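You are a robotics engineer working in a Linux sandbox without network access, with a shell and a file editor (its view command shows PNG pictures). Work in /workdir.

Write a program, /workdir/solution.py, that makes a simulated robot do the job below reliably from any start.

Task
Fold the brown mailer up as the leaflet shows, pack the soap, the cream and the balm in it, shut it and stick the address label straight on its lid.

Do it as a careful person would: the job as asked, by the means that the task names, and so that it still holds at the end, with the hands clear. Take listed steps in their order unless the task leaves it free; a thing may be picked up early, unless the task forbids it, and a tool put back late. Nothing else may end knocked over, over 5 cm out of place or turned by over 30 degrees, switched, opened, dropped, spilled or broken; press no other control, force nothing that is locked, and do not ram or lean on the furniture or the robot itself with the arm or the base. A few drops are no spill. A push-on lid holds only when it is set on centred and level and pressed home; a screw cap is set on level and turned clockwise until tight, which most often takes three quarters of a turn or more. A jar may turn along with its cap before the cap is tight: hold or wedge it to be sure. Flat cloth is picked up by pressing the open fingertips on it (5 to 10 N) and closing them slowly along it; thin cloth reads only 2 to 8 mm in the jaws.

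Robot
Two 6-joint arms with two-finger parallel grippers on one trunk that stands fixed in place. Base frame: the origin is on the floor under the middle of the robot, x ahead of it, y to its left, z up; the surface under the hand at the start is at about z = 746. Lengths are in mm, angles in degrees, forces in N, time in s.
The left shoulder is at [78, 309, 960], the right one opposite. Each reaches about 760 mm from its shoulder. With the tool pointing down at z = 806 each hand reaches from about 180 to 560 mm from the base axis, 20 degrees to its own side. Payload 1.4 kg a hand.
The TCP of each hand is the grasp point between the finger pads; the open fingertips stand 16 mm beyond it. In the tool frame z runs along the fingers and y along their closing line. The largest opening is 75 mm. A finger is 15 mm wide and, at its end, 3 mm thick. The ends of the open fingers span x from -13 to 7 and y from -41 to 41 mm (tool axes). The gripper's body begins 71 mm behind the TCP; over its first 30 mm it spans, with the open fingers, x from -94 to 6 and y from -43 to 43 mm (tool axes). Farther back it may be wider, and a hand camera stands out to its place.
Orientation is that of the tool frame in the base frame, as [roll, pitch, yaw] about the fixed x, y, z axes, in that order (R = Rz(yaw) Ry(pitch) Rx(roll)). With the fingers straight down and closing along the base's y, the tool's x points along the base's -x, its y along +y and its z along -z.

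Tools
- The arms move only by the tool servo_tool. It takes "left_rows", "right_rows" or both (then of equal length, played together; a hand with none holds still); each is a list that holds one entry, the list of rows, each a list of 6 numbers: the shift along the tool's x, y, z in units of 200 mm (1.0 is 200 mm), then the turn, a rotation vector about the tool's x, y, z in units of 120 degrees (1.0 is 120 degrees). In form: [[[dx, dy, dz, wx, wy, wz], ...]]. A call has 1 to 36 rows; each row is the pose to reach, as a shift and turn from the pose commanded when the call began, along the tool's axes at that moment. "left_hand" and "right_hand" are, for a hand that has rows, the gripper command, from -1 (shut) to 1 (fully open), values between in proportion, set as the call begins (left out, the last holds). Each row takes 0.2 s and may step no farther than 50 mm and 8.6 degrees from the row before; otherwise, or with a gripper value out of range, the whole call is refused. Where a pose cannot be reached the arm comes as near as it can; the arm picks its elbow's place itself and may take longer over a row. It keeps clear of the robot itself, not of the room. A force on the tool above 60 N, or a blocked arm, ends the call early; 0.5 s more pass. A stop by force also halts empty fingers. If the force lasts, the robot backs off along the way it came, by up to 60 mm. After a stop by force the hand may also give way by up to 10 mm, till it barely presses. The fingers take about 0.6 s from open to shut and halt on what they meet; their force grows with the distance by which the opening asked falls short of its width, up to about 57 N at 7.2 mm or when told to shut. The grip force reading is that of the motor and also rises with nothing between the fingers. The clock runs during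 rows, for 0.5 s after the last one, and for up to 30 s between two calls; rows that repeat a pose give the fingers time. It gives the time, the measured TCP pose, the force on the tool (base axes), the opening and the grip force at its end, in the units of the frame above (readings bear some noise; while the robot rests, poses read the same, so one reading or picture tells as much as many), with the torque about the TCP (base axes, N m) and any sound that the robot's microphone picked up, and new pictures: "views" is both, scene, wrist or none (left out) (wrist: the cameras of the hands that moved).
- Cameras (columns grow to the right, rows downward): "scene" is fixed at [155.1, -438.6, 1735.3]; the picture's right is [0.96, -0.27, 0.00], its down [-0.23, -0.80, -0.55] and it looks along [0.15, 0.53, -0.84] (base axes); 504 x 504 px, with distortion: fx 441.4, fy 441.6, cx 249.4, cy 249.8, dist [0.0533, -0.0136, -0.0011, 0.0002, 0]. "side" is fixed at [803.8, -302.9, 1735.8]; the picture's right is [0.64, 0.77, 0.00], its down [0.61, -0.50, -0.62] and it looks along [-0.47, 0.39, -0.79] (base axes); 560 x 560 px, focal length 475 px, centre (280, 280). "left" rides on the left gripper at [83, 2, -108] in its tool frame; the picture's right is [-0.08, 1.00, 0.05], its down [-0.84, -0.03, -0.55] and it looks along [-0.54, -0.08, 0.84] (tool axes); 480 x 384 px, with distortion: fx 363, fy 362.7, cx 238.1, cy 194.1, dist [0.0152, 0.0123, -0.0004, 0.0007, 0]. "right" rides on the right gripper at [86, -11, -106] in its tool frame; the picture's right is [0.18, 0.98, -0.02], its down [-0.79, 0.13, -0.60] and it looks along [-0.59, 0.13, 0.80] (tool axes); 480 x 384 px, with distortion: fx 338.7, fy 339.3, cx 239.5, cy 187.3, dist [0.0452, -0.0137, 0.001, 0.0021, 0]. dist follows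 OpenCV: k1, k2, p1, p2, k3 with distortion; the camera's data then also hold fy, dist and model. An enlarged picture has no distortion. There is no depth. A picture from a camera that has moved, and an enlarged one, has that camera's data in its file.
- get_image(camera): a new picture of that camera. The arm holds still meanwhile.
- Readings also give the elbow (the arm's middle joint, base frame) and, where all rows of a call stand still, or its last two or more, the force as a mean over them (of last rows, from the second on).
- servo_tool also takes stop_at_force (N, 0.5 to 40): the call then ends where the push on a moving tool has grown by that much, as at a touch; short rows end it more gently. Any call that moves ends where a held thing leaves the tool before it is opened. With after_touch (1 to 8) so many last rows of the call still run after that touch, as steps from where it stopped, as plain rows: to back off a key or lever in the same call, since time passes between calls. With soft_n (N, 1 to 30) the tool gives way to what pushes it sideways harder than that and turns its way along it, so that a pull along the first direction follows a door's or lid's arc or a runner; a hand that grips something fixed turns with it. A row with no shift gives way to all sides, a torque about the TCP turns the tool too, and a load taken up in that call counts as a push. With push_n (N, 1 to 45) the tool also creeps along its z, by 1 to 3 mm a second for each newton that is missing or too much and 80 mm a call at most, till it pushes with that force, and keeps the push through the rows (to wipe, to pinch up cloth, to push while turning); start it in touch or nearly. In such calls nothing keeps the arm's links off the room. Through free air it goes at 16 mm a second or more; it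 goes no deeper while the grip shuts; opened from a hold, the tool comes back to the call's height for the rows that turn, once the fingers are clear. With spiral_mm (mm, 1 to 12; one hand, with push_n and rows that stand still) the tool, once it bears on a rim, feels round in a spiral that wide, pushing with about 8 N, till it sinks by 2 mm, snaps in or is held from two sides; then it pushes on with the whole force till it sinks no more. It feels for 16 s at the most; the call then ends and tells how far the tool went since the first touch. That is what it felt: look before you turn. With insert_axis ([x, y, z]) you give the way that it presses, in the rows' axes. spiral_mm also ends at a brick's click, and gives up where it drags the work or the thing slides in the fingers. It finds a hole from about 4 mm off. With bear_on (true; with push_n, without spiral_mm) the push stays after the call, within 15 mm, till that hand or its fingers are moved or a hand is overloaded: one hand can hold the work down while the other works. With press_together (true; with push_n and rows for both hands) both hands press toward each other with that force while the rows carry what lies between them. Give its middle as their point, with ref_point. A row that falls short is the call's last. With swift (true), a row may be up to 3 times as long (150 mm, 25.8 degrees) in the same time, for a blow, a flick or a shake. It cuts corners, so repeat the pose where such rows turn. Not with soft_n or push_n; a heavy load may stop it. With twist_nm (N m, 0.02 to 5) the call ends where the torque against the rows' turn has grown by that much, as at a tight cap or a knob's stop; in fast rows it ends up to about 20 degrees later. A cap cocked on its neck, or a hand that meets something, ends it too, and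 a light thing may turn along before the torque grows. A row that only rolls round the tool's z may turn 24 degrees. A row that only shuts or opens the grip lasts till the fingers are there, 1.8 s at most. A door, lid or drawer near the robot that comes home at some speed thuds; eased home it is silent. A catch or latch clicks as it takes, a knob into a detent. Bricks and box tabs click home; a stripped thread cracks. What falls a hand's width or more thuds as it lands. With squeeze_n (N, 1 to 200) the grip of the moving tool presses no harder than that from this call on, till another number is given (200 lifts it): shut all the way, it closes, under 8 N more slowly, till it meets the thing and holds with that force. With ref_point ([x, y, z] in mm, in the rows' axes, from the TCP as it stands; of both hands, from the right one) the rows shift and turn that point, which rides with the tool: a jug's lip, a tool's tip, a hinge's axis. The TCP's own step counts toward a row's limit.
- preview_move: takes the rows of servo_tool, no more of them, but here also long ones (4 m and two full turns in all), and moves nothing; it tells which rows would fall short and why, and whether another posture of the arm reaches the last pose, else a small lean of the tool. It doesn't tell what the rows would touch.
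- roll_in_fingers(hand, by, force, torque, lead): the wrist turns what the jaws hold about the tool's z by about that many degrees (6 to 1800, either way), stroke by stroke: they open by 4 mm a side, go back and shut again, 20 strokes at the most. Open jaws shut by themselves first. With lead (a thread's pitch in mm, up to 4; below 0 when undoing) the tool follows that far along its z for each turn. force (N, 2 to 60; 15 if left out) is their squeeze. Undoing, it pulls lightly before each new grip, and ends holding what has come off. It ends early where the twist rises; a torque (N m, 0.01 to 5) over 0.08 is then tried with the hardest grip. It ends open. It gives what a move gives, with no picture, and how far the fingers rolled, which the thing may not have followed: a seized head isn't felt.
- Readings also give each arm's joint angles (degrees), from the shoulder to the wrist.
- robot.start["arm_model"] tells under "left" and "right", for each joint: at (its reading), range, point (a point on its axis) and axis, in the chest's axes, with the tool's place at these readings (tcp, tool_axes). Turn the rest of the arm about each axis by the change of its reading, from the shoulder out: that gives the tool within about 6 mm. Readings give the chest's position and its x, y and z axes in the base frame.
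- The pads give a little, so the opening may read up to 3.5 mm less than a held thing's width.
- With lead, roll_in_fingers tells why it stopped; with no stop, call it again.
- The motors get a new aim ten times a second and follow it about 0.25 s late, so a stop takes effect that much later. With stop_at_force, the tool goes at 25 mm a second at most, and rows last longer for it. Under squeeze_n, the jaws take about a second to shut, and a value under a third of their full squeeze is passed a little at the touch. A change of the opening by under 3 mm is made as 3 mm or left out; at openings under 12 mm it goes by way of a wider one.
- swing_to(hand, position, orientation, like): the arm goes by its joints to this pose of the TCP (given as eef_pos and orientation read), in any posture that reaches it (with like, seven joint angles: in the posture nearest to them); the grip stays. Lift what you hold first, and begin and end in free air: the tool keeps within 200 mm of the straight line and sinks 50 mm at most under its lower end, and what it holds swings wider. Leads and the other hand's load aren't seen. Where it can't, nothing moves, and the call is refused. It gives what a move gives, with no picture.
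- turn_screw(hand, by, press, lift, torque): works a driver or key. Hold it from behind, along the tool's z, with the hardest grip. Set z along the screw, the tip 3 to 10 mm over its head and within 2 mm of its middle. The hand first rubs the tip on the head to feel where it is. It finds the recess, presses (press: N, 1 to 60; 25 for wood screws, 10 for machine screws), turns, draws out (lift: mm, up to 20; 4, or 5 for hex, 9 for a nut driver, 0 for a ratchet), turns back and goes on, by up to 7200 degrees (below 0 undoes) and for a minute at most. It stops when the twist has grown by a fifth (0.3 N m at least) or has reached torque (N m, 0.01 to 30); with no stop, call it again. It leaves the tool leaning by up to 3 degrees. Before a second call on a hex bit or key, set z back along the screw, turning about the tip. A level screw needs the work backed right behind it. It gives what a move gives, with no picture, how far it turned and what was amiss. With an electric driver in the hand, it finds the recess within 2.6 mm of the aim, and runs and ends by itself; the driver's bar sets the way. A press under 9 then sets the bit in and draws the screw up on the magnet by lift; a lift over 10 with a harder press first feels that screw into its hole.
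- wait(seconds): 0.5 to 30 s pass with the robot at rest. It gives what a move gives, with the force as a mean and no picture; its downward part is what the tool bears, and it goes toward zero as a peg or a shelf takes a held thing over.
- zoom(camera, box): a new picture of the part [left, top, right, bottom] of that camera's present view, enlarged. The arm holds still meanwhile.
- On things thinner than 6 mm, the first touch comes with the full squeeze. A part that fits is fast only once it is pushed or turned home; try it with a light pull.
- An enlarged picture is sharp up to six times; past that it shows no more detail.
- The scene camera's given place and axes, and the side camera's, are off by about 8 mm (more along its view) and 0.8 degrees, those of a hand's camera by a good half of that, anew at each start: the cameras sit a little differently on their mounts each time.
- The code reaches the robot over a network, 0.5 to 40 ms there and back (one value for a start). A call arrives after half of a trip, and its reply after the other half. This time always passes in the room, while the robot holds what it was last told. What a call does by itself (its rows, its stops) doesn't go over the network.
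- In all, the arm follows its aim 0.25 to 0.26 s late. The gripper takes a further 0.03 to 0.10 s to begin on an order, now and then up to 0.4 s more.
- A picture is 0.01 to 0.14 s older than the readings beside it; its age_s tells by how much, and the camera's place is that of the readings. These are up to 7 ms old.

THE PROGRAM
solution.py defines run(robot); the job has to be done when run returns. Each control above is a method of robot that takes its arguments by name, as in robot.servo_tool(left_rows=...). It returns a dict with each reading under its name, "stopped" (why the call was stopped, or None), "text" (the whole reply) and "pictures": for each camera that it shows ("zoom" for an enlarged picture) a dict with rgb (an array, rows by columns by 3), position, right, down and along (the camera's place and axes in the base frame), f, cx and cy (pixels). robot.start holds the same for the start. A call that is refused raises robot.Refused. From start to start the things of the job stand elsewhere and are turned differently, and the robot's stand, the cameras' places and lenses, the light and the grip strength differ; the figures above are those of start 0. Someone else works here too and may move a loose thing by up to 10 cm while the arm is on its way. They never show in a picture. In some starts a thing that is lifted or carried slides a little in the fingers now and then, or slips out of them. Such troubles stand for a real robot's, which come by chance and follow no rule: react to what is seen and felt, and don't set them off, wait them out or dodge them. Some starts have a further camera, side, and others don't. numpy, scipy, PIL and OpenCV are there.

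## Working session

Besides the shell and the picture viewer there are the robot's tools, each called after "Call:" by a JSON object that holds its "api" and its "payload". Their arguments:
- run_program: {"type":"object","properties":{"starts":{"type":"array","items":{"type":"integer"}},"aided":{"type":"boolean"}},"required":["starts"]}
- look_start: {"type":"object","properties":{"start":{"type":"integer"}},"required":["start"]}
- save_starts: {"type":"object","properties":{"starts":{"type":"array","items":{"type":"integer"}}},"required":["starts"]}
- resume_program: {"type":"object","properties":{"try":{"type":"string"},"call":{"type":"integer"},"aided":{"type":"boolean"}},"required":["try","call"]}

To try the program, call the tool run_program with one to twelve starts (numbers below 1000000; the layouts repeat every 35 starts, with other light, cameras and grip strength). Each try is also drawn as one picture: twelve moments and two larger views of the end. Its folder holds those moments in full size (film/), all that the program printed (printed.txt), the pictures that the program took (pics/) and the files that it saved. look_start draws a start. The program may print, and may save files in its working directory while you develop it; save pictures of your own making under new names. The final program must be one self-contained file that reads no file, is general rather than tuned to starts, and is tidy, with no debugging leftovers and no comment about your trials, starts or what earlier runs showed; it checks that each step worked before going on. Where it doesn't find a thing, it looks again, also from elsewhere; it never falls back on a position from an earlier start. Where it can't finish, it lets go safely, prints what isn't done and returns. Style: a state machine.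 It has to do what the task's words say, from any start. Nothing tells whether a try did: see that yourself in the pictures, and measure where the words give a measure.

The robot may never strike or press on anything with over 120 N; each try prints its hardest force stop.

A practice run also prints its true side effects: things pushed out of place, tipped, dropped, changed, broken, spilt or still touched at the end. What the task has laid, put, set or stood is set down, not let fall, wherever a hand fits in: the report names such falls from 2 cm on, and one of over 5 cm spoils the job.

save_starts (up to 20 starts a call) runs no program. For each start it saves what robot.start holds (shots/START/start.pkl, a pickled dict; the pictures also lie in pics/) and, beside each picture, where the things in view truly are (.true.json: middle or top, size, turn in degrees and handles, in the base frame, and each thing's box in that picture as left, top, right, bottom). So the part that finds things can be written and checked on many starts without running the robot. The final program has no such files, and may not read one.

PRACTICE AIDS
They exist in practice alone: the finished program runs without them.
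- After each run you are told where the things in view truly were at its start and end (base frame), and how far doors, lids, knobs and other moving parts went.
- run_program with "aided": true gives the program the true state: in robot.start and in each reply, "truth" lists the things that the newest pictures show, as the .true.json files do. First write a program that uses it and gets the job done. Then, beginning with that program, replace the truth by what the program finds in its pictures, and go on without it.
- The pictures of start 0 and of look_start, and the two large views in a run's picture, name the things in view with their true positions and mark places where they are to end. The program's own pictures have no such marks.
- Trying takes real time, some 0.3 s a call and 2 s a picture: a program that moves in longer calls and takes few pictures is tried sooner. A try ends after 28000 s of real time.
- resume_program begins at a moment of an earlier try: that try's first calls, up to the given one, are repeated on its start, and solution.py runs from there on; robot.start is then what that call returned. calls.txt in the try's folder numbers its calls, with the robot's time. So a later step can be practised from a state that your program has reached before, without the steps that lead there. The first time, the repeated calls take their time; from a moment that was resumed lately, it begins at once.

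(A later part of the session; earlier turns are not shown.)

```bash
cd /workdir && cat src/k_lid.py && cat exp/part.py && cat exp/job.py
```

```text
from j_pack import *  # DEV


# ---------------------------------------------------------------- the lid

SPRING = 0.64
# The opening of the fingers that keep the tuck curled on its way into the box.
GAP = 45
# Angles of the tuck as it is curled, with the fingers' opening; then of the tuck and the lid as they swing.
CURL = ((52, 62), (64, 62), (77, 62), (88, 58), (97, 52), (104, GAP), (106, GAP))
SWING = ((104, -8), (104, 0), (104, 8), (104, 16), (105, 24), (107, 32), (109, 40), (111, 48), (112, 55), (112, 62), (111, 68))


class Closer(Packer):

    def on_wing(self, hand, lean, angle, along=66, out=26):
        s = SIGN[hand]
        rim = self.rim(hand + " wing", (LID_AT + along, s * (WING_AT + out)), 0, self.shape({hand + " wing": angle}))
        return fork(rim, s, THICK, 90, -s * lean)

    def take_wing(self, hand, pose):
        self.go(hand, backed(pose, 50), 32, [pose])
        self.rig.grip(hand, 0)
        st(self, "wing gripped", hand)  # TRACE
        if not 1 < self.arms[hand].opening < 5:
            raise Failure("the wing is not in the fingers")

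    def free_wing(self, hand):
        self.rig.grip(hand, 26, 2)
        self.rig.line(hand, [backed(self.arms[hand].goal, 50)])
        st(self, "wing free", hand)  # TRACE

    def turn_wing(self, hand):
        """Grip the wing and turn it, so that its crease gives and the lid's does not."""
        wing = hand + " wing"
        now = self.angles[wing]
        lean, end = self.choose(
            hand, [(abs(b - 45) / 100 + (150 - e) / 50, (b, e)) for b in range(35, 61, 5) for e in range(90, 151, 5)],
            [(lambda b, e, k=k: self.on_wing(hand, b, now + k * (e - now)), self.angles, 30 if k < 1 else THICK)
             for k in (0, 0.6, 1)], skip=[wing])
        rest = SPRING * (end - 11)
        self.take_wing(hand, self.on_wing(hand, lean, now))
        self.rig.line(hand, [self.on_wing(hand, lean, a) for a in np.linspace(now, end, 22)])
        st(self, "wing turned", hand)  # TRACE
        self.rig.call("wait", seconds=3)
        self.rig.line(hand, [self.on_wing(hand, lean, a) for a in np.linspace(end, rest, 10)])
        self.free_wing(hand)
        self.angles[wing] = rest - 6

    def pinch_wing(self, hand, end=162):
        """One finger pushes the wing on round and pinches it toward the other, which backs the lid."""
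        s, opening, inward = SIGN[hand], 38, 30
        crease = self.rim("lid", (LID_AT + 58, s * WING_AT), s * 90)

        def at(lean, out, opening=opening):
            return fork(crease, s, opening, 90, s * lean, out, -2 * (opening > 30))

        lean, = self.choose(hand, [(abs(b - 28) / 60, (b,)) for b in range(12, 37, 4)],
                            [(lambda b, k=k: at(b, k), self.angles, opening) for k in (45, -inward)], skip=[hand + " wing"])
        self.go(hand, at(lean, 50), opening, [at(lean, 18)])
        steps = (0, -15, -inward)
        self.guide(hand, [at(lean, k) for k in steps], [2.2 * crease[:3, :3] @ unit(vec(0, -opening, k)) for k in steps])
        narrow = inward * math.tan(math.radians(180 - end)) + THICK
        self.shove(hand, [at(lean, -inward, narrow)] * 3, [-3 * crease[:3, 1]] * 3, 40, narrow)
        st(self, "wing pinched", hand)  # TRACE
        self.rig.call("wait", seconds=4)
        self.shove(hand, [at(lean, -inward), at(lean, 30)], [np.zeros(3)] * 2, 70, opening)
        st(self, "wing free", hand)  # TRACE
        self.angles[hand + " wing"] = 88

    def break_tuck(self, hand):
        """Grip the tuck and turn it square, so that its crease gives and the lid's does not."""
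        s = SIGN[hand]

        def at(lean, v, angle):
            rim = self.rim("tuck", (TUCK_AT + 30, s * v), 0, self.shape({"tuck": angle, "lid": min(self.angles["lid"], 22 - 0.4 * angle)}))
            return fork(rim, s, THICK, 90, -s * lean)

        now = self.angles["tuck"]
        *pick, end = self.choose(
            hand, [(abs(b - 50) / 200 + (100 - e) / 40, (b, v, e))
                   for b in range(20, 76, 5) for v in (15, 35, 55) for e in range(70, 101, 5)],
            [(lambda b, v, e, k=k: at(b, v, now + k * (e - now)), self.angles, 26 if k < 1 else THICK) for k in (0, 0.6, 1)],
            skip=["tuck"])
        rest = SPRING * (end - 11)
        self.go(hand, backed(at(*pick, now), 60), 30, [at(*pick, now)])
        self.rig.grip(hand, 0)
        st(self, "tuck gripped", hand)  # TRACE
        if not 1 < self.arms[hand].opening < 5:
            raise Failure("the tuck is not in the fingers")
        self.rig.line(hand, [at(*pick, a) for a in np.linspace(now, end, 14)], 50)
        st(self, "tuck turned", hand)  # TRACE
        self.rig.call("wait", seconds=3)
        self.rig.line(hand, [at(*pick, a) for a in np.linspace(end, rest, 7)], 50)
        self.rig.grip(hand, 26, 2)
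        self.rig.line(hand, [backed(at(*pick, rest), 60)])
        st(self, "tuck free", hand)  # TRACE
        self.angles["tuck"] = rest

    def tucked_in(self):
        return self.angles["lid"] > 66 and self.angles["tuck"] > 70

    def hold_lid(self, hand):
        """Grip the folded wing below the tuck's way, and turn it well in so that it will clear the side wall."""
        wing = hand + " wing"

        def at(lean, away=0.0):
            return backed(self.on_wing(hand, lean, self.angles[wing], 44, 37), away)

        stages = [(lambda b, k=k: at(b, k), self.shape({"tuck": 114}), 26) for k in (0, 50)]
        lean, = self.choose(hand, [(b / 200, (b,)) for b in range(54, 87, 2)], stages, skip=[wing])
        self.take_wing(hand, at(lean))
        self.angles[wing] = max(self.angles[wing], 96)
        self.rig.line(hand, [at(lean)])

    def brace(self, hand):
        """Set a fingertip against the foot of the back wall, as a stop for the light box. Gives its way out."""
        self.park(hand)
        clear, touch = self.plan(hand, [self.behind("back", (DEPTH + up, SIGN[hand] * v), {}, off)
                                        for up, v, off in ((28, 30, 12), (9, 0, 0))])
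        self.go(hand, clear, 0, [touch], 40)
        return clear

    def plant(self, hand, shift):
        """Move the fingertip that stops the box, and press it on the table so that it no longer gives way."""
        pose = self.arms[hand].goal
        low = Stop(apply(pose, TIP) * vec(1, 1, 0) + shift, EZ, self.angles).poses(pose[None, :3, :3])[0]
        self.shove(hand, [shifted(pose, shift), low, low, low], [-force * EZ for force in (0, 2, 8, 15)], 25)
        self.holds[hand] = "face"
        st(self, "planted", hand)  # TRACE

    def raise_lid(self, hand):
        """Push a lid that hangs half shut back from within."""
        stops = []
        for i, angle in enumerate(np.linspace(self.angles["lid"], -34, 7)):
            shape = self.shape({"lid": angle})
            point, normal = self.face("tuck", (TUCK_AT + 22, SIGN[hand] * 64, THICK + 8 * (i == 0)), shape)
            stops.append(Stop(point, normal, shape, ["tuck"] if i else ()))
        outside = Stop(stops[0].point + 50 * SIGN[hand] * self.place[:3, 1], stops[0].normal, self.angles)
        clear, *poses = self.plan(hand, [outside] + stops)
        self.go(hand, clear, 0, poses[:1])
        self.shove(hand, poses[1:], [-0.35 * i * self.panel("lid", s.angles)[:3, 2] for i, s in enumerate(stops[1:], 1)], 35)
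        st(self, "lid raised", hand)  # TRACE
        self.rig.call("wait", seconds=5)
        self.rig.line(hand, poses[1:-1][::-1] + [shifted(poses[1], (clear - poses[0])[:3, 3])], 60)
        self.angles["lid"] = -8

    def corner(self, lid):
        return self.rim("lid", (TUCK_AT, 0), 0, self.shape({"lid": lid}))

    def astride(self, hand, lean, tuck, lid, opening, off=0.0):
        """Tool pose with one fingertip on the lid and the other on the tuck."""
        tilt = np.clip(92 + lid, 90, 112)
        along = min(47, (opening * math.sin(math.radians(tilt)) - 2) / math.sin(math.radians(tuck)))
        tip = polar(along, tuck) + polar(MID + off, tuck - 90) + (0, MID) + polar(opening, -tilt)
        tip += polar(6.2 * math.sin(math.radians(lean)), 90 - tilt)
        return fork(self.corner(lid), SIGN[hand], opening, tilt, -SIGN[hand] * lean, *tip)

    def on_lid(self, hand, lean, lid, tilt, opening):
        """Tool pose with one fingertip on the lid near its front edge."""
        up, out = polar(6.2 * math.sin(math.radians(lean)), tilt)
        return fork(self.corner(lid), SIGN[hand], opening, tilt, -SIGN[hand] * lean, out - 29, up)

    def shut_lid(self, hand):
        """Two fingertips take the corner between lid and tuck, which curls the tuck in, and swing it into the box.

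        The other hand holds the lid back until the tuck is curled, and then stops the box from sliding away.
        The tuck is bent no more than it must be: its spring against the front wall keeps the lid down.
        """
        mate, arm = other(hand), self.arms[hand]
        bent, ajar, tucked = self.angles["tuck"], self.angles["lid"], self.tucked_in()
        # What is added to the push and to the pose, in the axes of the lid.
        extra, nudge = np.zeros(3), np.zeros(3)

        def swing(pose, tuck, lid, on_tuck, opening):
            self.angles.update(tuck=tuck, lid=lid)
            axes = self.panel("lid")[:3, :3]
            crease = np.interp(lid, (0, 24, 40, 55, 70), (90, 330, 320, 220, 150))
            on_face = (crease - on_tuck * (44 + 108 * math.cos(math.radians(tuck)))) / 80 * (lid > ajar)
            pose, push = shifted(pose, axes @ nudge), on_tuck * self.panel("tuck")[:3, 2] + axes @ (on_face * EZ + extra)
            self.shove(hand, [pose] * 2, [push] * 2, 40, opening)
            lag = (apply(pose, TIP) - arm.tip) @ axes
            note(f"swing {tuck:.0f} {lid:.0f} extra {extra} lag {lag} nudge {nudge[0]:.1f} w {arm.opening}", tr())  # TRACE
            extra[:] = np.clip(extra * (1, 1, 0.8) + 0.1 * lag, -3, 3)

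        def curl(tuck, lid, opening=GAP):
            swing(self.astride(hand, lean, tuck, lid, opening), tuck, lid, min(0.05 * tuck - 1, 3.9), opening)

        def check_curl(tuck, lid):
            """Go deeper or less deep over the corner until the tuck is seen to have about this angle."""
            for _ in range(4):
                seen = self.glance(hand, {"tuck": tuck, "lid": lid})
                miss = 0 if seen is None or seen.margins["tuck"] < 5 else seen.angles["tuck"] - tuck
                if -3 < miss < 6 or miss < -18:
                    break
                nudge[0] += np.clip(0.8 * miss, -6, 6)
                curl(tuck, lid)
            if miss < -7:
                raise Failure("the tuck has not curled")

        first, last = (bent, ajar, CURL[0][1], 14), (*SWING[-1], GAP)
        lean, = self.choose(hand, [(b / 150, (b,)) for b in range(0, 56, 5)],
                            [(lambda b, k=k: self.astride(hand, b, *k), self.shape({"tuck": k[0], "lid": k[1]}), k[2])
                             for k in (last if tucked else first, last)], False, ["tuck", "lid", "front"])
        if tucked:
            clear = self.brace(mate)
            self.go(hand, shifted(self.on_lid(hand, lean, ajar, 144, GAP), 15 * EZ), GAP)
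        else:
            self.hold_lid(mate)
            self.go(hand, self.astride(hand, lean, *first), first[2])
            self.holds[hand] = "corner"
            for tuck, opening in CURL:
                curl(max(tuck, bent + 4), ajar, opening)
            self.free_wing(mate)
            self.place = (self.glance(hand, {"tuck": 102, "lid": ajar + 4}) or self).place
            clear = self.brace(mate)
            for tuck, lid in (step for step in SWING if step[1] > ajar + 4):
                curl(tuck, lid)
                if lid == 32:
                    before, self.place = self.place, (self.glance(hand, {"tuck": tuck, "lid": lid - 4}) or self).place
                    self.plant(mate, gap(before, self.place)[0] * before[:3, 0])
                elif lid == 48:
                    check_curl(tuck, lid)
        for lid, tilt, on_tuck, opening in ((70, 127, 2.5, GAP), (73, 144, 0, GAP), (79, 160, 0, GAP), (86, 168, 0, 62)):
            extra *= 0.4
            if lid > ajar:
                swing(self.on_lid(hand, lean, lid, tilt, opening), 100, lid, on_tuck, opening)
        for lid, force in ((91, 6), (93, 12)):
            self.shove(hand, [self.on_lid(hand, lean, lid, 172, 66)] * 2, [-force * EZ] * 2, 40, 66)
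            st(self, "pressed", hand); note(self.rig.heard, tr("lid", "tuck flap"))  # TRACE
        self.angles.update({"lid": 90, "tuck": 90, "left wing": 91, "right wing": 91})
        self.holds.pop(hand, None)
        self.release(mate)
        self.rig.line(mate, [clear])
        self.rig.call("wait", seconds=15)
        self.lift_off(hand, 70)
        st(self, "off", hand); note(tr("lid", "tuck flap"))  # TRACE
def main(robot):
    DEV['patience']=2; job=revive(Job,robot)
    DEV['until']={'roll':('swap',) if job.state[-1]=='left' else ('turn',),'prop':('ear',),'back':('ear',),'lid':('peel',),'tuck':('peel',),'reopen':('peel',),'pick':('face',),'align':('prop',)}.get(job.state[0],('x',))
    job.run()
def main(robot):
    DEV['patience']=5; job=revive(Job,robot); job.run()
```

```bash
cd /workdir && cp -r src src_091 && python3 tools/build.py exp/part.py runs/082_start190/ck_438.pkl && cat src/n_job.py && cat src/m_label.py
```

```text
from m_label import *  # DEV


# ---------------------------------------------------------------- the job

# Room (mm) that the flat blank should keep from each thing, and how much that matters.
ELBOW_ROOM = [("feeder", 12, 1.0), ("feeder", 70, 0.008), ("board", 14, 1.0), ("board", 45, 0.01), ("leaflet", 8, 1.0)]


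class Job(Labeller):
    """The state machine. Each state does a step, checks it and names the state that follows."""

    TRIES = 6

    def __init__(self, robot):
        super().__init__(robot)
        self.state, self.visits = ("survey",), Counter()
        self.nearest, self.flaws = 0.0, []

    def run(self):
        while self.state != ("done",) and self.visits[self.state] < self.TRIES:
            if enter(self): return  # TRACE
            self.visits[self.state] += 1
            try:
                if self.shaken and self.state != ("survey",):
                    free = [hand for hand in HANDS if hand not in self.burdens]
                    self.look(free[self.visits[self.state] % len(free)], "back", "lid")
                self.state = getattr(self, "state_" + self.state[0])(*self.state[1:])
            except (Failure, self.rig.robot.Refused) as trouble:
                print(f"{' '.join(self.state)}: {trouble}")
                if failed(self, trouble): return  # TRACE
                self.let_go()
        for hand in list(self.burdens):
            self.attempt(self.put_back, hand)
        self.let_go()
        if self.state != ("done",):
            self.flaws.append(f"the step '{' '.join(self.state)}' and all that follows it")
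        print("Not done: " + "; ".join(self.flaws) if self.flaws else "The mailer is packed, shut and labelled.")

    def attempt(self, step, *args, **options):
        try:
            step(*args, **options)
        except (Failure, self.rig.robot.Refused) as trouble:
            print(f"letting go: {trouble}")

    def let_go(self):
        """Free the hands of the mailer and draw them back. What they carry stays in them."""
        for hand in sorted(HANDS, key=lambda h: h in self.holds):
            self.attempt(self.release, hand)
            if hand not in self.burdens:
                self.attempt(self.rig.grip, hand, max(self.arms[hand].opening + 8, 26), squeeze_n=200)
            self.attempt(self.park, hand)
        self.angles.update(bottom=0.0, front=self.angles["front"] + self.angles["bottom"])
        self.shaken = True

    def crowding(self, spots, yaw, wishes=ELBOW_ROOM):
        """How badly the flat blank would lack room at each of these spots."""
        rim = cut_edges({})[0][::3] @ rot(EZ, yaw).T + spots[:, None]
        return 0.3 * np.maximum(self.nearest - spots[:, 0], 0) ** 2 + sum(
            weight * np.maximum(room - box_distance(rim, *self.obstacles[name]).min(1), 0) ** 2
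            for name, room, weight in wishes)

    def folding_place(self):
        """Where the blank has room, both lying straight and turned for folding."""
        options = []
        for y in range(-150, 96, 5):
            spots = np.array([(x, y, 0) for x in range(370, 451, 5)])
            turned = np.array([turned_for_folding(x, y) for x in spots[:, 0]])
            cost = (self.crowding(spots, 0) + self.crowding(turned[:, :3, 3], heading_of(turned[0]), ELBOW_ROOM[:-1])) / 2
            cost += ((spots[:, 0] - 400) / 25) ** 2 + ((y + 60) / 35) ** 2
            options.append((cost.min(), *spots[cost.argmin(), :2]))
        note("folding place", np.array(min(options)))  # TRACE
        return placed(*min(options)[1:], 0)

    def way_to(self, goal):
        """Places that lead the flat blank to the goal past its neighbours."""
        count = steps_between(self.place, goal, 100, 16)
        offsets = plan_grid((-60, -60), (61, 61), 6, 0).reshape(-1, 3)
        places = [blend(self.place, goal, i / count) for i in range(1, count)]
        costs = [self.crowding(p[:3, 3] + offsets, heading_of(p)) + (offsets ** 2).sum(1) / 100 for p in places]
        return [shifted(p, offsets[cost.argmin()]) for p, cost in zip(places, costs)] + [goal]

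    def box_place(self, room, yaw, low, high, x=410):
        """A place for the box with this room to the feeder, between these bounds of y."""
        return placed(max(x, self.nearest - 45), np.clip(corners(self.obstacles["feeder"])[:, 1].max() + room, low, high), yaw)

    def closing_place(self):
        return self.box_place(210, 0, 15, 55)

    def state_survey(self):
        for hand in HANDS:
            self.park(hand)
        if not self.find_blank():
            raise Failure("the blank is not in sight")
        x, y = self.place[:2, 3]
        self.obstacles = {"right": Block(placed(400, y - 530, 0), vec(400, 300, 80)),
                          "left": Block(placed(400, y + 530, 0), vec(400, 300, 30)),
                          "leaflet": Block(placed(x + 400, y, 0), vec(110, 400, 230))}
        self.calibrate("right")
        self.check_blank()
        self.recentre("right")
        anchor(self)  # TRACE
        self.nearest = self.place[0, 3] - 28
        self.find_label(self.beside("right"))
        self.park("right")
        self.calibrate("left")
        self.check_blank()
        self.find_leaflet("left")
        self.find_cartons(CARTONS, self.beside("left"))
        del self.obstacles["left"]
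        self.find_board()
        self.shaken = False
        self.look("left", "left inner", "lid")
        return "align",

    def state_align(self):
        goal, attempt = self.folding_place(), self.visits[self.state] - 1
        if steps_between(self.place, goal, 7 + 3 * attempt, 2.5 + attempt / 2) == 1:
            return "tip",
        # The fingers take the diagonal that turns the blank best, or the other one if that has not worked.
        ahead = (1 if heading_of(self.place) > 0 else -1) * (-1) ** (attempt in (2, 4))
        self.slide(vec(ahead * (DEPTH + 8), EAR_END + 3, 0), vec(ahead * 9, 16, 0), self.way_to(goal))
        self.park("right")
        self.look("left", "left inner", "lid")
        return self.state

    def state_tip(self):
        if self.angles["bottom"] > 8 or self.angles["front"] > 15:
            return "prop",
        if steps_between(self.place, self.folding_place(), 24, 5.5) > 1:
            self.let_go()
            del self.visits["align",]
            return "align",
        self.tip_up()
        self.look("left", "lid", "left wing")
        return ("prop",) if self.angles["bottom"] > 8 else self.state

    def state_prop(self):
        if self.angles["back"] > 30:
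            return "back",
        if self.angles["bottom"] + self.angles["front"] < 8:
            return "tip",
        self.raise_back()
        self.look("right", "lid", "right inner")
        return self.state

    def push_off(self):
        """If the blank has slipped toward the robot, push it off by the ears of its back wall."""
        goal = turned_for_folding(*self.folding_place()[:2, 3])
        way, yaw = min(goal[0, 3], 410) - self.place[0, 3], heading_of(self.place)
        if way < 25 or self.place[0, 3] > 377:
            return
        self.release("right")
        turn = np.clip(heading_of(goal) - yaw, -way / 4, way / 4)
        self.slide(vec(DEPTH - 4, 125, 12), -14 * EX, [placed(*self.place[:2, 3] + (way, 0), yaw + turn)], (1, -1, 1))
        self.park("right")
        self.look("left", "back", "left back ear", "left front ear")

    def state_back(self):
        self.push_off()
        if self.angles["back"] > 80:
            return "front",
        self.hold_flap()
        self.set_back()
        self.look("left", "back", "left back ear", "left front ear")
        return self.state

    def state_front(self):
        if self.angles["front"] > 75:
            return "ear", "left", "back"
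        self.hold_flap()
        self.set_front()
        self.look("left", "back", "left back ear", "left front ear")
        return self.state

    def state_ear(self, side, wall):
        if self.angles[f"{side} {wall} ear"] > 88 - self.visits[self.state]:
            return ("ear", side, "front") if wall == "back" else ("flap", side)
        self.hold_flap() if side == "left" else self.take_side("left")
        self.fold_ear(side, wall)
        self.look(side, "back", side + " back ear", side + " front ear", side + " outer")
        return self.state

    def steady(self, side):
        """The other hand grips the box while this side's flap is folded."""
        if self.holds.get(other(side)) not in ("front", "side"):
            self.take_front("right", [{"back": 88}]) if side == "left" else self.take_side("left")
            self.look(side, "back", side + " top", side + " inner")

    def state_flap(self, side):
        if self.angles[side + " outer"] > 20:
            return "roll", side
        self.steady(side)
        self.raise_flap(side)
        self.look(side, "back", side + " top", side + " inner")
        return self.state

    def state_roll(self, side):
        if side in self.walls:
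            return ("swap",) if side == "left" else ("turn",)
        self.steady(side)
        leaning_back, askew = self.angles["back"] < 82, heading_of(self.place) > 8
        if leaning_back:
            self.square_back(side)
        if askew:
            self.carry(other(side), placed(max(self.place[0, 3], 405), self.place[1, 3] + 15, 0))
        if leaning_back or askew:
            self.look(side, "back", side + " top", side + " inner")
        self.roll_flap(side)
        self.release(other(side))
        self.park(other(side))
        return self.state

    def state_swap(self):
        self.take_side("left")
        self.carry("left", self.box_place(340, 0, -60, min(self.place[1, 3] + 120, 150), 398))
        self.look("right", "back", "right back ear", "right front ear")
        return "ear", "right", "back"

    def state_turn(self):
        self.take_side("right")
        self.carry("right", self.box_place(210, 40, -30, 60, 385))
        self.release("right")
        self.park("right")
        self.look("left", "back")
        return "pick", "cream"

    def state_pick(self, name):
        if self.visits["stow", name] and self.lies_inside(name):
            return "packed", name
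        last = self.goods[name]
        way = [Block(blend(last.place, self.place, k), vec(90, 90, 0)) for k in (0.4, 0.75, 1)]
        self.find_cartons([name], self.around(last, 260) + [self.around(b, 440)[0] for b in way] + self.beside("left"))
        if steps_between(last.place, self.goods[name].place, 30, 360) > 1:
            self.find_cartons([name], self.around(self.goods[name], 260))
        self.rig.heard = ""
        self.pick(name)
        if "crack" in self.rig.heard:
            self.flaws.append(f"the carton of the {name} has been dented")
        return "stow", name

    def state_stow(self, name):
        if "left" in self.burdens:
            self.stow(name)
            self.look("left", "back")
        return "packed" if self.lies_inside(name) else "pick", name

    def state_packed(self, name):
        self.packed.append(name)
        self.obstacles.pop(name, None)
        rest = [n for n in CARTONS if n not in self.packed]
        return ("pick", rest[0]) if rest else ("face",)

    def state_face(self):
        self.take_side("right")
        self.carry("right", self.box_place(175, 0, -40, 60))
        self.look("left", "lid", "left wing")
        return "wing", "left"

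    def state_wing(self, side):
        wing = side + " wing"
        if self.angles[wing] > 93 - 2 * self.visits[self.state]:
            return ("wing", "right") if side == "left" else ("tuck",)
        self.take_side(other(side))
        if side in self.holds:
            self.release(side)
            self.park(side)
        if side == "right" and self.visits[self.state] == 1:
            self.carry("left", self.closing_place())
            self.look(side, "lid", wing)
        self.turn_wing(side) if self.angles[wing] < 35 else self.pinch_wing(side)
        self.look(side, "lid", wing, "tuck")
        return self.state

    def state_tuck(self):
        if self.angles["tuck"] > 28:
            return "lid",
        self.take_side("left")
        self.break_tuck("right")
        self.release("left")
        self.park("left")
        self.look("right", "lid", "tuck")
        return self.state

    def state_lid(self):
        if self.angles["lid"] + self.angles["back"] > 177:
            return "peel",
        if not self.tucked_in() and (self.angles["lid"] > 14 or steps_between(self.place, self.closing_place(), 22, 6) > 1):
            return "reopen",
        self.visits.pop(("reopen",), None)
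        self.make_way("left")
        self.shut_lid("right")
        self.park("left")
        self.look("right", "lid")
        return self.state if self.tucked_in() else ("reopen",)

    def state_reopen(self):
        if self.angles["lid"] > 14:
            shapes = [{"lid": a} for a in np.linspace(0, self.angles["lid"], 4)]
            self.hold("right", -15, [4 - WIDTH], 30, shapes, height=HEIGHT + THICK)
            self.raise_lid("left")
        elif steps_between(self.place, self.closing_place(), 22, 6) > 1:
            self.take_side("left")
            self.carry("left", self.closing_place())
        else:
            return "lid",
        self.let_go()
        return self.state

    def state_peel(self):
        self.find_label(self.around(self.label, 230) + self.beside("right"))
        grip, take_tilt, lay_tilt, turn = self.plan_label()
        if turn:
            self.slide(vec(DEPTH + 11, 70, 50), 14 * EX, [self.place @ placed(0, 0, turn)])
            self.park("left")
            self.look("right", "lid")
            return self.state
        self.take_label(grip, take_tilt, lay_tilt)
        return "stick",

    def state_stick(self):
        if "right" in self.burdens:
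            self.look("left", "lid")
            self.stick_label()
        return ("rub",) if self.label_on_lid() is not None else ("peel",)

    def state_rub(self):
        self.rub_label()
        self.look("right", "lid")
        off = self.label_on_lid()
        note("label off", off, lab(), lab("brown mailer"), tr("lid"))  # TRACE
        if off is None or np.hypot(*off[:2]) > 15 or abs(off[5]) > 6:
            self.flaws.append("the label is not straight in the middle of the lid")
        if self.angles["lid"] + self.angles["back"] < 174:
            self.flaws.append("the lid has come up again")
        return "done",


def run(robot):
    Job(robot).run()
from k_lid import *  # DEV


# ---------------------------------------------------------------- the label

DROOP = 14.0


class Labeller(Closer):

    def at_feeder(self, way, lean, tilt, opening, out, up):
        """Tool pose with the lower fingertip so far beyond and above the label's free end."""
        return fork(self.label.place @ placed(-self.label.half[0], 0, 90), way, opening, tilt, lean, out, up)

    def at_lid(self, way, lean, tilt, out, up, opening=0.0, place=None):
        """Tool pose with the lower fingertip so far before and above the place of the label's far end."""
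        place = self.place if place is None else place
        return fork(place @ placed(self.label.half[0], 0, 90, HEIGHT + 2), way, opening, tilt, lean, out, up)

    def plan_label(self):
        """A grip that is within reach at the feeder and over the lid, and the turn of the box that it takes."""
        grips = [(w, b) for w in (1, -1) for b in range(-50, 51, 10)]
        tilts, turns = np.arange(40, 71, 5), (0, 15, 30, 45)

        def best_tilt(*stages):
            strain = np.max([self.strain("right", [at(*g, t) for g in grips for t in tilts], self.angles, 28, PANELS, False)
                             for at in stages], 0).reshape(len(grips), -1)
            cost = strain ** 2 + 5 * (strain > 0.9) + np.abs(tilts - 60) / 40
            return cost.min(1), tilts[cost.argmin(1)]

        take, take_tilts = best_tilt(*(lambda *g, k=k: self.at_feeder(*g, 28, *k) for k in ((12, -8), (-45, 90))))
        lays = [best_tilt(*(lambda *g, k=k: self.at_lid(*g, *k, 0, self.place @ placed(0, 0, turn))
                            for k in ((75, 90), (97, 18), (124, 20)))) for turn in turns]
        cost = np.array([take + lay + 2.5 * (turn > 0) + turn / 100 for (lay, _), turn in zip(lays, turns)])
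        i, j = np.unravel_index(cost.argmin(), cost.shape)
        note("label plan", grips[j], take_tilts[j], lays[i][1][j], turns[i], cost.min())  # TRACE
        if cost.min() > 8:
            raise Failure("the label is out of the right hand's reach")
        return grips[j], take_tilts[j], lays[i][1][j], turns[i]

    def take_label(self, grip, tilt, lay_tilt):
        """Lift the free end on the lower finger, pinch it and peel the label off."""
        hand, opening = "right", np.interp(tilt, (40, 55), (32, 28))
        low = abs(grip[1]) / 25 - opening * math.sin(math.radians(tilt)) / 2
        # The free end does not give way to a push from above, so the fingertips go down clear of it.
        above, *under = (self.at_feeder(*grip, tilt, opening, *k) for k in ((13, 22), (13, low), (12, low), (-8, low), (-9, 3)))
        self.go(hand, above, opening, under, 40)
        self.rig.grip(hand, 0, 4)
        st(self, "label pinched", hand)  # TRACE
        del self.obstacles["label"]
        tip = vec(-9, 3) + polar(opening / 2, 180 - tilt)
        peeled = [self.at_feeder(*grip, tilt, 0, *(tip + k)) for k in ((-29, 71), (-35, 110))]
        length = 2 * self.label.half[0] + tip[0] + 0.2 * tip[1]
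        self.burdens[hand] = Burden([peeled[-1], self.at_feeder(*grip, tilt, 0, *tip)], (grip, lay_tilt, length))
        self.rig.line(hand, peeled, 40)

    def slip_of_label(self, sheet):
        """The move of the right hand, in its own axes, that brings the label it holds to the place sheet."""
        pose, normal = self.arms["right"].pose, sheet[:3, 2]
        spots = [(corners(Block(sheet, LABEL)), normal + way, 280) for way in (0.5 * EY + EZ, EY + 2 * EZ)]
        for view in self.views("left", spots):
            label = fit_label(view, self.arms["left"].tint, sheet)
            off = label and inv(sheet) @ label.place
            note("held label", label and (off[:3, 3], heading_of(off)))  # TRACE
            if label and np.linalg.norm(off[:3, 3]) < 50:
                slip = placed(*off[:2, 3], heading_of(off))
                slipped = steps_between(np.eye(4), slip, 7, 3) > 1
                return inv(pose) @ sheet @ inv(sheet @ slip) @ pose if slipped else np.eye(4)
        if self.arms["right"].opening < 0.05:
            del self.burdens["right"]
            raise Failure("the label is neither seen nor felt in the fingers")
        return np.eye(4)

    def on_top(self, u, v):
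        return self.behind("lid", (LID_AT + DEPTH - u, v), {})

    def stick_label(self):
        """Set the far end on the lid's back edge and lower the rest; the left hand pins it while the right one lets go."""
        arm = self.arms["right"]
        grip, tilt, length = self.burdens["right"].grip
        slope = 90 - tilt + DROOP * math.cos(math.radians(100 - tilt))
        touch = polar(length, slope) + (1, 0)
        above = self.at_lid(*grip, tilt, *(touch + (0, 40)))
        sheet = self.place @ frame(rot(EY, slope), (LABEL[0], 0, HEIGHT + 42)) @ frame(p=-LABEL * EX)
        self.park("left")
        arm.load = [(*p, 14) for p in apply(inv(above) @ sheet, [(u, v, 0) for u in (-52, 0, 52) for v in (-32, 0, 32)])]
        self.go("right", above)
        arm.load = []
        st(self, "over lid", "right"); note(lab())  # TRACE
        slip = self.slip_of_label(sheet)

        def at(out, up, opening=0.0):
            return self.at_lid(*grip, tilt, out, up, opening) @ slip

        self.park("left")
        self.rig.line("right", [at(*(touch + (0, up))) for up in (40, 8, -6)], 25)
        st(self, "touched", "right"); note(lab())  # TRACE
        self.rig.line("right", [at(length - 9, 34), at(length - 3, 18)], 30)
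        st(self, "laid", "right"); note(lab())  # TRACE
        del self.burdens["right"]
        pin, = self.plan("left", [self.on_top(44, 14)], lambda t: 2 * t[:, 2, 2] + t[:, 0, 0] / 2)
        self.go("left", shifted(pin, 20 * EZ), 0, [pin], 40)
        self.rig.press("left", -7 * EZ)
        self.rig.play({"right": [at(length - 3, 17, opening) for opening in (8, 20, 20)]}, {"right": 20})
        self.rig.line("right", [at(length + out, 14, 20) for out in (10, 28)], 25)
        st(self, "released", "right"); note(lab())  # TRACE
        self.lift_off("left")
        for hand in HANDS:
            self.park(hand)

    def rub_label(self):
        """Press the label on with both left fingertips, from one end to the other."""
        opening = 46
        self.park("right")
        turns = np.array([leaning(h, t, s) for h in range(0, 181, 30) for t in range(0, 36, 7) for s in (0, 160, 180, 200)])
        poses = self.plan("left", [self.on_top(u, 0) for u in np.linspace(48, -48, 8)], opening=opening, turns=turns)
        self.go("left", shifted(poses[0], 25 * EZ), opening)
        for pose in poses:
            self.shove("left", [shifted(self.arms["left"].goal, 5 * EZ), shifted(pose, 7 * EZ)] + [pose] * 3,
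                       [-k * EZ for k in (0, 0, 0, 5, 9)], 50)
        self.lift_off("left")
        self.park("left")

    def label_on_lid(self):
        """How far the label lies from the lid's middle, or None if it does not show there."""
        top = self.place @ frame(p=(0, 0, HEIGHT + 2))
        for view in self.views("right", self.around(Block(top, LABEL), 260)):
            label = fit_label(view, self.arms["right"].tint, top)
            if label:
                off = gap(top, label.place)
                note("label seen", off, lab())  # TRACE
                if np.hypot(*off[:2]) < WIDTH:
                    return np.r_[off[:5], wrap(off[5], 180)]
        return None
```

```bash
cd /workdir && cat src/f_moves.py && cat tools/mm && cat tools/lab.py && cat tools/sm
```

```text
from e_survey import *  # DEV


# ---------------------------------------------------------------- planned moves

class Stop:
    """A place for the fingertips, on a face with this normal, while the mailer has these angles."""

    def __init__(self, point, normal, angles, skip=(), lean=180):
        self.point, self.normal, self.angles, self.skip, self.lean = point, normal, angles, skip, lean

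    def poses(self, turns, spot=TIP):
        reach = np.abs(self.normal @ turns) @ vec(6.1, 1.9, 0)
        return poses_at(self.point + reach[:, None] * self.normal, turns, spot)


def fork(rim, way, opening, tilt, lean=0.0, out=0.0, up=0.0, depth=0.0):
    """Tool pose astride an edge, which lies so deep on the outer finger's pad. At tilt 90 the fingers
    run along the panel; way tells on which side the camera is."""
    r = rot(EX, -tilt) @ rot(EY, lean) @ leaning(0, 0, 180 if way > 0 else 0)
    return rim @ frame(r, vec(0, out, up) - r @ vec(0, way * opening / 2, TIP[2] - depth))


class Mover(Bench):
    """Moves whose hand orientation is chosen by the room there is."""

    def strain(self, hand, poses, angles, opening=0.0, skip=(), mate=True, push=np.zeros(3)):
        """Per pose: 0 with ample room, 1 where the arm just touches something or a joint is at its end."""
        arm, poses = self.arms[hand], np.asarray(poses)
        q = arm.posture(poses)[0]
        cost = np.maximum((18 - arm.chain.margin(q)) / 14, (34 - q[:, 2]) / 22)
        cost = np.maximum(cost, (16 - plate_gap(arm, q, opening, push)) / 13)
        near = np.flatnonzero(cost < 1)
        cost[cost >= 1] += 3
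        if not len(near):
            return cost
        centres, radii, _ = body_spheres(arm, poses[near], opening)
        want = np.full(len(radii), 20.0)
        spheres = hand_spheres(opening)
        want[:len(spheres)] = np.clip(0.2 * np.hypot(spheres[:, 0], spheres[:, 2] - TIP[2]), 0, 20)
        free = centres[..., 2].copy()
        low = free - radii < 250
        lying = [n for n, t in folded(angles).items() if t[2, 2] > 0.999 and t[2, 3] < 1]
        free[low] = np.minimum(free[low], card_distance(centres[low], self.place, angles, lying + list(skip)))
        for place, half in self.boxes():
            free = np.minimum(free, box_distance(centres, place, half) - 4)
        lack = ((want - free + radii) / (want + 2.5)).max(-1)
        if mate:
            theirs = self.arms[other(hand)]
            there, their_radii, _ = body_spheres(theirs, theirs.goal, theirs.opening)
            big, bigger = radii > 3, their_radii > 3
            apart = sphere_gap(centres[:, big], radii[big], there[bigger], their_radii[bigger])
            lack = np.maximum(lack, (40 - apart) / 26)
        cost[near] = np.maximum(cost[near], lack)
        return np.maximum(cost, 0)

    def plan(self, hand, stops, liking=None, opening=0.0, spot=TIP, turns=None, mate=True):
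        """One tool pose per stop, with much room and little turning from one to the next."""
        turns = self.place[:3, :3] @ (LEANINGS if turns is None else turns)
        extra = np.zeros(len(turns)) if liking is None else liking(turns)
        trail, total = [], None
        for stop in stops:
            poses = stop.poses(turns, spot)
            strain = self.strain(hand, poses, stop.angles, opening, stop.skip, mate)
            good = np.flatnonzero((strain < 1.4) & (-turns[:, 2, 2] >= math.cos(math.radians(stop.lean))))
            if not len(good):
                note("no room at", len(trail), strain.min(), self.strain(hand, poses, stop.angles, opening, stop.skip, False).min())  # TRACE
                raise Failure(f"the {hand} hand has no room for its move")
            q = self.arms[hand].posture(poses[good])[0]
            cost, before = 2 * strain[good] ** 2 / (1.5 - strain[good]) + extra[good], None
            if trail:
                turn = turn_between(turns[good], trail[-1][0][:, :3, :3])
                step = turn / 150 + (turn / 50) ** 2 + 1e3 * (turn > 36)
                step += total + 1e3 * (np.abs(q[:, None, 5] - trail[-1][1][:, 5]) > 70)
                before = step.argmin(1)
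                cost = cost + step.min(1)
            total = cost
            trail.append((poses[good], q, before, strain[good]))
        if total.min() > 1e3:
            raise Failure(f"the {hand} hand has no room for its move")
        i, path, worst = total.argmin(), [], []
        for poses, _, before, strain in trail[::-1]:
            path.append(poses[i])
            worst.append(strain[i])  # TRACE
            i = None if before is None else before[i]
        note("plan", hand, [lean_of(inv(self.place) @ p) for p in path[::-1]], np.array(worst[::-1]))  # TRACE
        return path[::-1]

    def choose(self, hand, options, stages, mate=True, skip=()):
        """The option whose poses have most room. Each stage is (pose of an option, angles, opening)."""
        strains = np.array([self.strain(hand, [pose(*o) for _, o in options], angles, opening, skip, mate)
                            for pose, angles, opening in stages])
        worst = strains.max(0)
        best = np.argmin(worst ** 2 + 0.2 * strains.mean(0) + 5 * (worst >= 1) + [cost for cost, _ in options])
        note("choose", hand, options[best][1], strains[:, best])  # TRACE
        if worst[best] >= 0.8: k = stages[strains[:, best].argmax()]; "MOCK" in globals() and draw(self, {hand: k[0](*options[best][1])}, k[1], {hand: k[2]}); note(why(self, hand, k[0](*options[best][1]), k[1], k[2], skip))  # TRACE
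        if worst[best] >= 1.3:
            raise Failure(f"the {hand} hand has no room for its move")
        return options[best][1]

    def lookout(self, hand, points, way, distance):
        """A pose from which the hand's camera sees the points clear of the fingers, from about this way and distance."""
        arm = self.arms[hand]
        eye = arm.eye()
        sight = eye[:3, :3] @ unit(vec(0, -0.2, 1))
        off = np.degrees(np.arccos(np.clip(-(LEANINGS @ sight) @ unit(way), -1, 1)))
        turns, off = LEANINGS[off < 50], off[off < 50]
        scales, middle = (1, 0.8, 1.3), (points.min(0) + points.max(0)) / 2
        poses = np.vstack([poses_at(middle, turns, eye[:3, 3] + k * distance * sight) for k in scales])
        q = arm.posture(poses)[0]
        cost = np.concatenate([(off / 20) ** 2 + 3 * abs(k - 1) for k in scales])
        cost += np.linalg.norm((q - arm.q) * LEVER, axis=1) / 500 + 1e3 * ((arm.chain.margin(q) < 6) | (q[:, 2] < 20))
        eyes, tip = poses @ eye, apply(inv(eye), TIP)
        x, y, z = np.moveaxis((points - eyes[:, None, :3, 3]) @ eyes[:, :3, :3], -1, 0)
        behind_fingers = np.abs(x / z - tip[0] / tip[2]) < 0.05 + 0.75 * (y / z - tip[1] / tip[2])
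        cost += 6 * ((np.abs(x) > 0.62 * z) | (np.abs(y) > 0.49 * z) | behind_fingers).mean(1)
        for part in np.array_split(np.argsort(cost)[:600], 10):
            good = part[(self.room(hand, poses[part], arm.opening).min(-1) > 25) & (cost[part] < 1e3)]
            if len(good):
                return poses[good[0]]
        raise Failure(f"the {hand} hand has no room to look")

    def panel(self, name, angles=None):
        return self.place @ folded(self.angles if angles is None else angles)[name]

    def face(self, panel, point, angles=None):
        """Where a point of a panel lies, and the normal of the panel's inner face."""
        t = self.panel(panel, angles)
        return apply(t, point), t[:3, 2]

    def rim(self, panel, point, heading, angles=None):
        """A frame on a panel's edge: x along the edge, y outward, z off the inner face."""
        return self.panel(panel, angles) @ placed(*point, heading - 90)

    def shape(self, changes):
        return {**self.angles, **changes}

    def hold(self, hand, u, spots, force, shapes=(), opening=0.0, height=THICK):
        """Press the mailer on the table at one of these spots across it, clear of the shapes that it is to take.

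        Open fingers keep it from turning.
        """
        outboard = abs(spots[0]) > WIDTH
        if outboard:
            self.angles.update({f"{hand} {part}": 0.0 for part in ("outer", "top", "inner")})
        turns = self.place[:3, :3] @ (STANCES if opening else LEANINGS[LEANINGS[:, 2, 2] < -0.7])
        poses = np.vstack([Stop(apply(self.place, (u, v, height)), EZ, self.angles).poses(turns) for v in spots])
        strain = np.max([self.strain(hand, poses, self.shape(a), opening, (), False, -force * EZ)
                         for a in shapes or [{}]], 0)
        centres, radii, _ = body_spheres(self.arms[hand], poses, opening)
        across = (radii - SIGN[hand] * apply(inv(self.place), centres)[..., 1]).max(1)
        cost = 3 * strain ** 2 + across / 60 + 2 * (1 + poses[:, 2, 2])
        pose = poses[cost.argmin()]
        note("hold", hand, lean_of(inv(self.place) @ pose), strain[cost.argmin()])  # TRACE
        if strain[cost.argmin()] >= 0.9: note(why(self, hand, pose, self.shape((shapes or [{}])[-1]), opening)); "MOCK" in globals() and draw(self, {hand: pose}, self.shape((shapes or [{}])[-1]), {hand: opening})  # TRACE
        if strain[cost.argmin()] >= 1.3:
            raise Failure(f"the {hand} hand has no room to hold the mailer")
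        raised = math.tan(math.radians(self.angles["bottom" if u > -DEPTH else "front"])) * abs(u + DEPTH)
        self.release(hand)
        self.go(hand, shifted(pose, (20 + raised) * EZ), opening, [shifted(pose, 0.7 * raised * EZ)], 40)
        self.holds[hand] = "flap" if outboard else "face"
        self.shove(hand, [pose], [-force / 2 * EZ], 20)
        self.rig.press(hand, -force * EZ)

    def slide(self, nook, outward, places, opposite=(-1, -1, 1)):
        """Close two fingertips in on the mailer, at this point and its opposite, and slide it through these places."""
        stages = [self.place]
        for place in places:
            a, n = stages[-1], steps_between(stages[-1], place, 7, 2.0)
            stages += [blend(a, place, (i + 1) / n) for i in range(n)]
        stages = [blend(*stages[:2], k) for k in (0, 0.15, 0.5)] + stages[1:] + stages[-1:] * 2
        paths, pushes, clear, down = {}, {}, {}, 1.7 * (nook[2] == 0)
        for hand, s in SIGN.items():
            turns = np.array([leaning(h, t, 180 - s * k) for t in (0, 8, 16, 24, 32)
                              for h in range(0, 360 if t else 1, 30) for k in (0, 30, 60, 90)])
            middle, flip = stages[len(stages) // 2][:3, :3], np.maximum(opposite, s)

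            def at(place, out=0.0):
                point = apply(place, (nook + out * (outward + 30 * EZ)) * flip)
                return Stop(point, EZ, self.angles).poses(place[:3, :3] @ middle.T @ turns)

            checks = [at(p) for p in stages[::4]] + [at(stages[0], 1), at(stages[-1], 1)]
            strain = np.max([self.strain(hand, poses, self.angles, 0, PANELS if i else (), False)
                             for i, poses in enumerate(checks)], 0)
            best = np.argmin(3 * strain ** 2 + 8 * turns[:, 2, 2] + turns[:, 0, 0] / 2)
            note("slide", hand, lean_of(turns[best]), strain[best])  # TRACE
            if strain[best] >= 1.3:
                raise Failure(f"the {hand} hand has no room to slide the mailer")
            path = paths[hand] = [at(p)[best] for p in stages]
            drags = [unit(b[:3, 3] - a[:3, 3] + 3 * EZ) * vec(1, 1, 0) for a, b in zip(path, path[1:])]
            pushes[hand] = np.array([down * (drag - EZ) - (0.5 if down else 2.5) * p[:3, :3] @ unit(flip * outward)
                                     for drag, p in zip(drags, stages)])
            clear[hand] = [shifted(path[i], stages[i][:3, :3] @ (flip * outward)) for i in (0, -1)]
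            self.go(hand, shifted(clear[hand][0], 20 * EZ), 0, clear[hand][:1], 40)
        self.rig.play({h: clear[h][:1] + through(clear[h][0], paths[h][:1], 25) for h in HANDS}, None,
                      {h: np.linspace(-down * EZ, pushes[h][0] + down / 4 * EZ, 5) for h in HANDS})
        count, extra = len(stages) - 1, {hand: np.zeros(3) for hand in HANDS}
        for rows in np.array_split(np.arange(count - 1), math.ceil(count / 4)) + [[count - 1]]:
            self.rig.play({h: [paths[h][i + 1] for i in rows] for h in HANDS}, None, {h: pushes[h][rows] + extra[h] for h in HANDS})
            extra = {h: np.clip(extra[h] + 0.5 * self.arms[h].lag() * vec(1, 1, 0), -3, 3) for h in HANDS}
            for h in paths: st(self, "slide %s" % extra[h], h)  # TRACE
        self.place = stages[-1]
        self.rig.play({h: [shifted(blend(paths[h][-1], clear[h][1], k), 30 * k * k * EZ) for k in (0, 0.3, 0.6, 1)] for h in HANDS})

    def lift_off(self, hand, height=25):
        self.rig.press(hand, np.zeros(3), 2)
        self.rig.line(hand, [shifted(self.arms[hand].goal, height * EZ)], 60)

    def release(self, hand):
        """End this hand's hold on the mailer, if it has one."""
        hold = self.holds.pop(hand, None)
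        if hold in ("face", "flap"):
            self.lift_off(hand, 14)
        elif hold == "corner":
            self.rig.press(hand, np.zeros(3), 2)
            self.rig.grip(hand, 75)
            self.rig.line(hand, [backed(self.arms[hand].goal, 65)], 60)
        elif hold:
            self.rig.press(hand, np.zeros(3), 1)
            self.rig.grip(hand, 30, 2)
            self.rig.line(hand, [shifted(self.arms[hand].goal, (HEIGHT + 16 - self.arms[hand].tip[2]) * EZ)])

    def shove(self, hand, poses, pushes, speed=60, grip=None):
        """Go through the poses while the fingertips exert the push that belongs to each."""
        arm = self.arms[hand]
        if DEV.get("step") and len(poses) > 2: return [(self.shove(hand, [p], [f], speed, grip), st(self, "step", hand, DEV["step"](arm))) for p, f in zip(poses, pushes)]  # TRACE
        path, forces = [arm.goal], [arm.push]
        for pose, push in zip(poses, pushes):
            leg = through(path[-1], [pose], speed)
            path += leg
            forces += list(np.linspace(forces[-1], push, len(leg) + 1)[1:])
        self.rig.play({hand: path[1:]}, None if grip is None else {hand: grip}, {hand: forces[1:]})

    def guide(self, hand, poses, pushes, speed=40, extra=np.zeros(3)):
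        """Shove through the poses one by one, and add to the pushes what it takes to keep up."""
        for pose, push in zip(poses, pushes):
            self.shove(hand, [pose], [push + extra], speed)
            extra = np.clip(extra + 0.6 * self.arms[hand].lag(), -2.5, 2.5)
            st(self, "guide %s" % extra, hand)  # TRACE
        return extra
#!/bin/sh
# mock several starts, show only trouble
cd /workdir; python3 tools/build.py exp/${X:-job}.py
echo "$@" | tr ' ' '\n' | OMP_NUM_THREADS=1 xargs -P2 -I{} sh -c 'timeout 250 python3 tools/mock.py {} > /tmp/mm_{}.txt 2>&1'
for n in "$@"; do awk -v n=$n '/CHECKPOINT/{s=$5" "$6" "$7} /folding place/{fp=$0; sub(/.*place/,"",fp)} /FAILURE|Error|no view| q\[/{l=$0; sub(/^[^\]]*\] /,"",l); print "   ",s,":",l} END{print n,fp,"->",s}' /tmp/mm_$n.txt | sed 's/TRUE//; s/  */ /g' | cut -c1-190; done
"""label plan on all 35 layouts"""
import sys; sys.path.insert(0,'/workdir/tools')
from data import *
job=job_of('081_start176',1); job.arms['left'].wanted=job.arms['left'].q=vec(-35,-8,112,68,90,0)
for a in job.arms.values(): a.errors=ERROR_MEAN.copy()
for n in map(int,sys.argv[1:]) if sys.argv[1:] else range(35):
    T={}
    for f in glob.glob(f'/workdir/shots/{n}/pics/*.true.json')+glob.glob(f'/workdir/shots/{n}/*.true.json'):
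        d=json.load(open(f)); 
        for t in (d if isinstance(d,list) else d.get('things',d.get('truth'))): T[t['name']]=t
    t=T['address label']; label=Block(placed(*t['centre'][:2],t['yaw']+90,75),LABEL)
    job.label=job.obstacles['label']=label; job.obstacles["feeder"] = Block(label.place @ frame(p=(28, 0, -40)), vec(58, 60, 37)); job.obstacles["right"] = Block(placed(400, label.place[1, 3] - 430, 0), vec(400, 300, 85))
    job.obstacles.pop('board',None); job.obstacles.pop('leaflet',None)
    job.nearest=T['brown mailer']['centre'][0]-28; job.place=job.box_place(210,0,25,60); DEV['notes'].clear()
    try: job.plan_label()
    except Failure as e: pass
    print(n,t['centre'][:2],t['yaw']+90,DEV['notes'][-1][17:],end=' | ' if n%2==0 else '\n')
    if sys.argv[1:]:
        o=[(w,b,tl) for w in (1,-1) for b in range(-50,51,10) for tl in range(40,71,5)]
        for k in ((26,-9),(18,-9),(10,-11),(-45,90)):
            s=job.strain('right',[job.at_feeder(*g,28,*k) for g in o],job.angles,28,PANELS,False); g=o[s.argmin()]
            print(k,g,'%.2f'%s.min(),why(job,'right',job.at_feeder(*g,28,*k),job.angles,28))
#!/usr/bin/env python3
"""one-screen digest of runs: sm RUNPREFIX"""
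import sys,glob,re
for d in sorted(glob.glob('/workdir/runs/'+sys.argv[1]+'*')):
    out=[];state='';looks=0
    def flush():
        if looks>{'wing':2+('right' in state),'flap':2,'align':1,'roll':2,'peel':1}.get(state.split(' ')[0],1): out.append(f'{state} x{looks}')
    for l in open(d+'/notes.txt'):
        m=re.match(r'\[(\d+) \d+s\] (.*)',l)
        if not m: continue
        n,t=m.groups()
        if t.startswith('== CHECK'):
            new=t[14:].split('TRUE')[0].strip()
            if new!=state: flush(); looks=0
            state=new
        elif t.startswith('look'):
            looks+=1
            w=re.findall(r'WRONG \S+ \S+|OFF \[.*?\]|UNSOUND',t)
            if w and '-w' in sys.argv: out.append(f'{n}:'+','.join(x.replace('WRONG ','') for x in w))
        elif t.startswith('FAILURE'): out.append(f'{n} {state}: !{t[8:].split("[")[0].strip()} <'+','.join(re.findall(r"'(\w+)'",t)[1:-1])+'>')
        elif t.startswith('lost'): out.append(f'{n} {t}')
        elif t.startswith('label off'): out.append(re.sub(' +',' ',t.split(']')[0]))
        elif t.startswith('!!') and ('crack' in t or 'thud' in t): out.append(f'{n} {state} {t[3:40]}')
        elif 'Error' in t: out.append(t[-200:])
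    print(d[-3:],'|',' | '.join(out),'| END',state)
```

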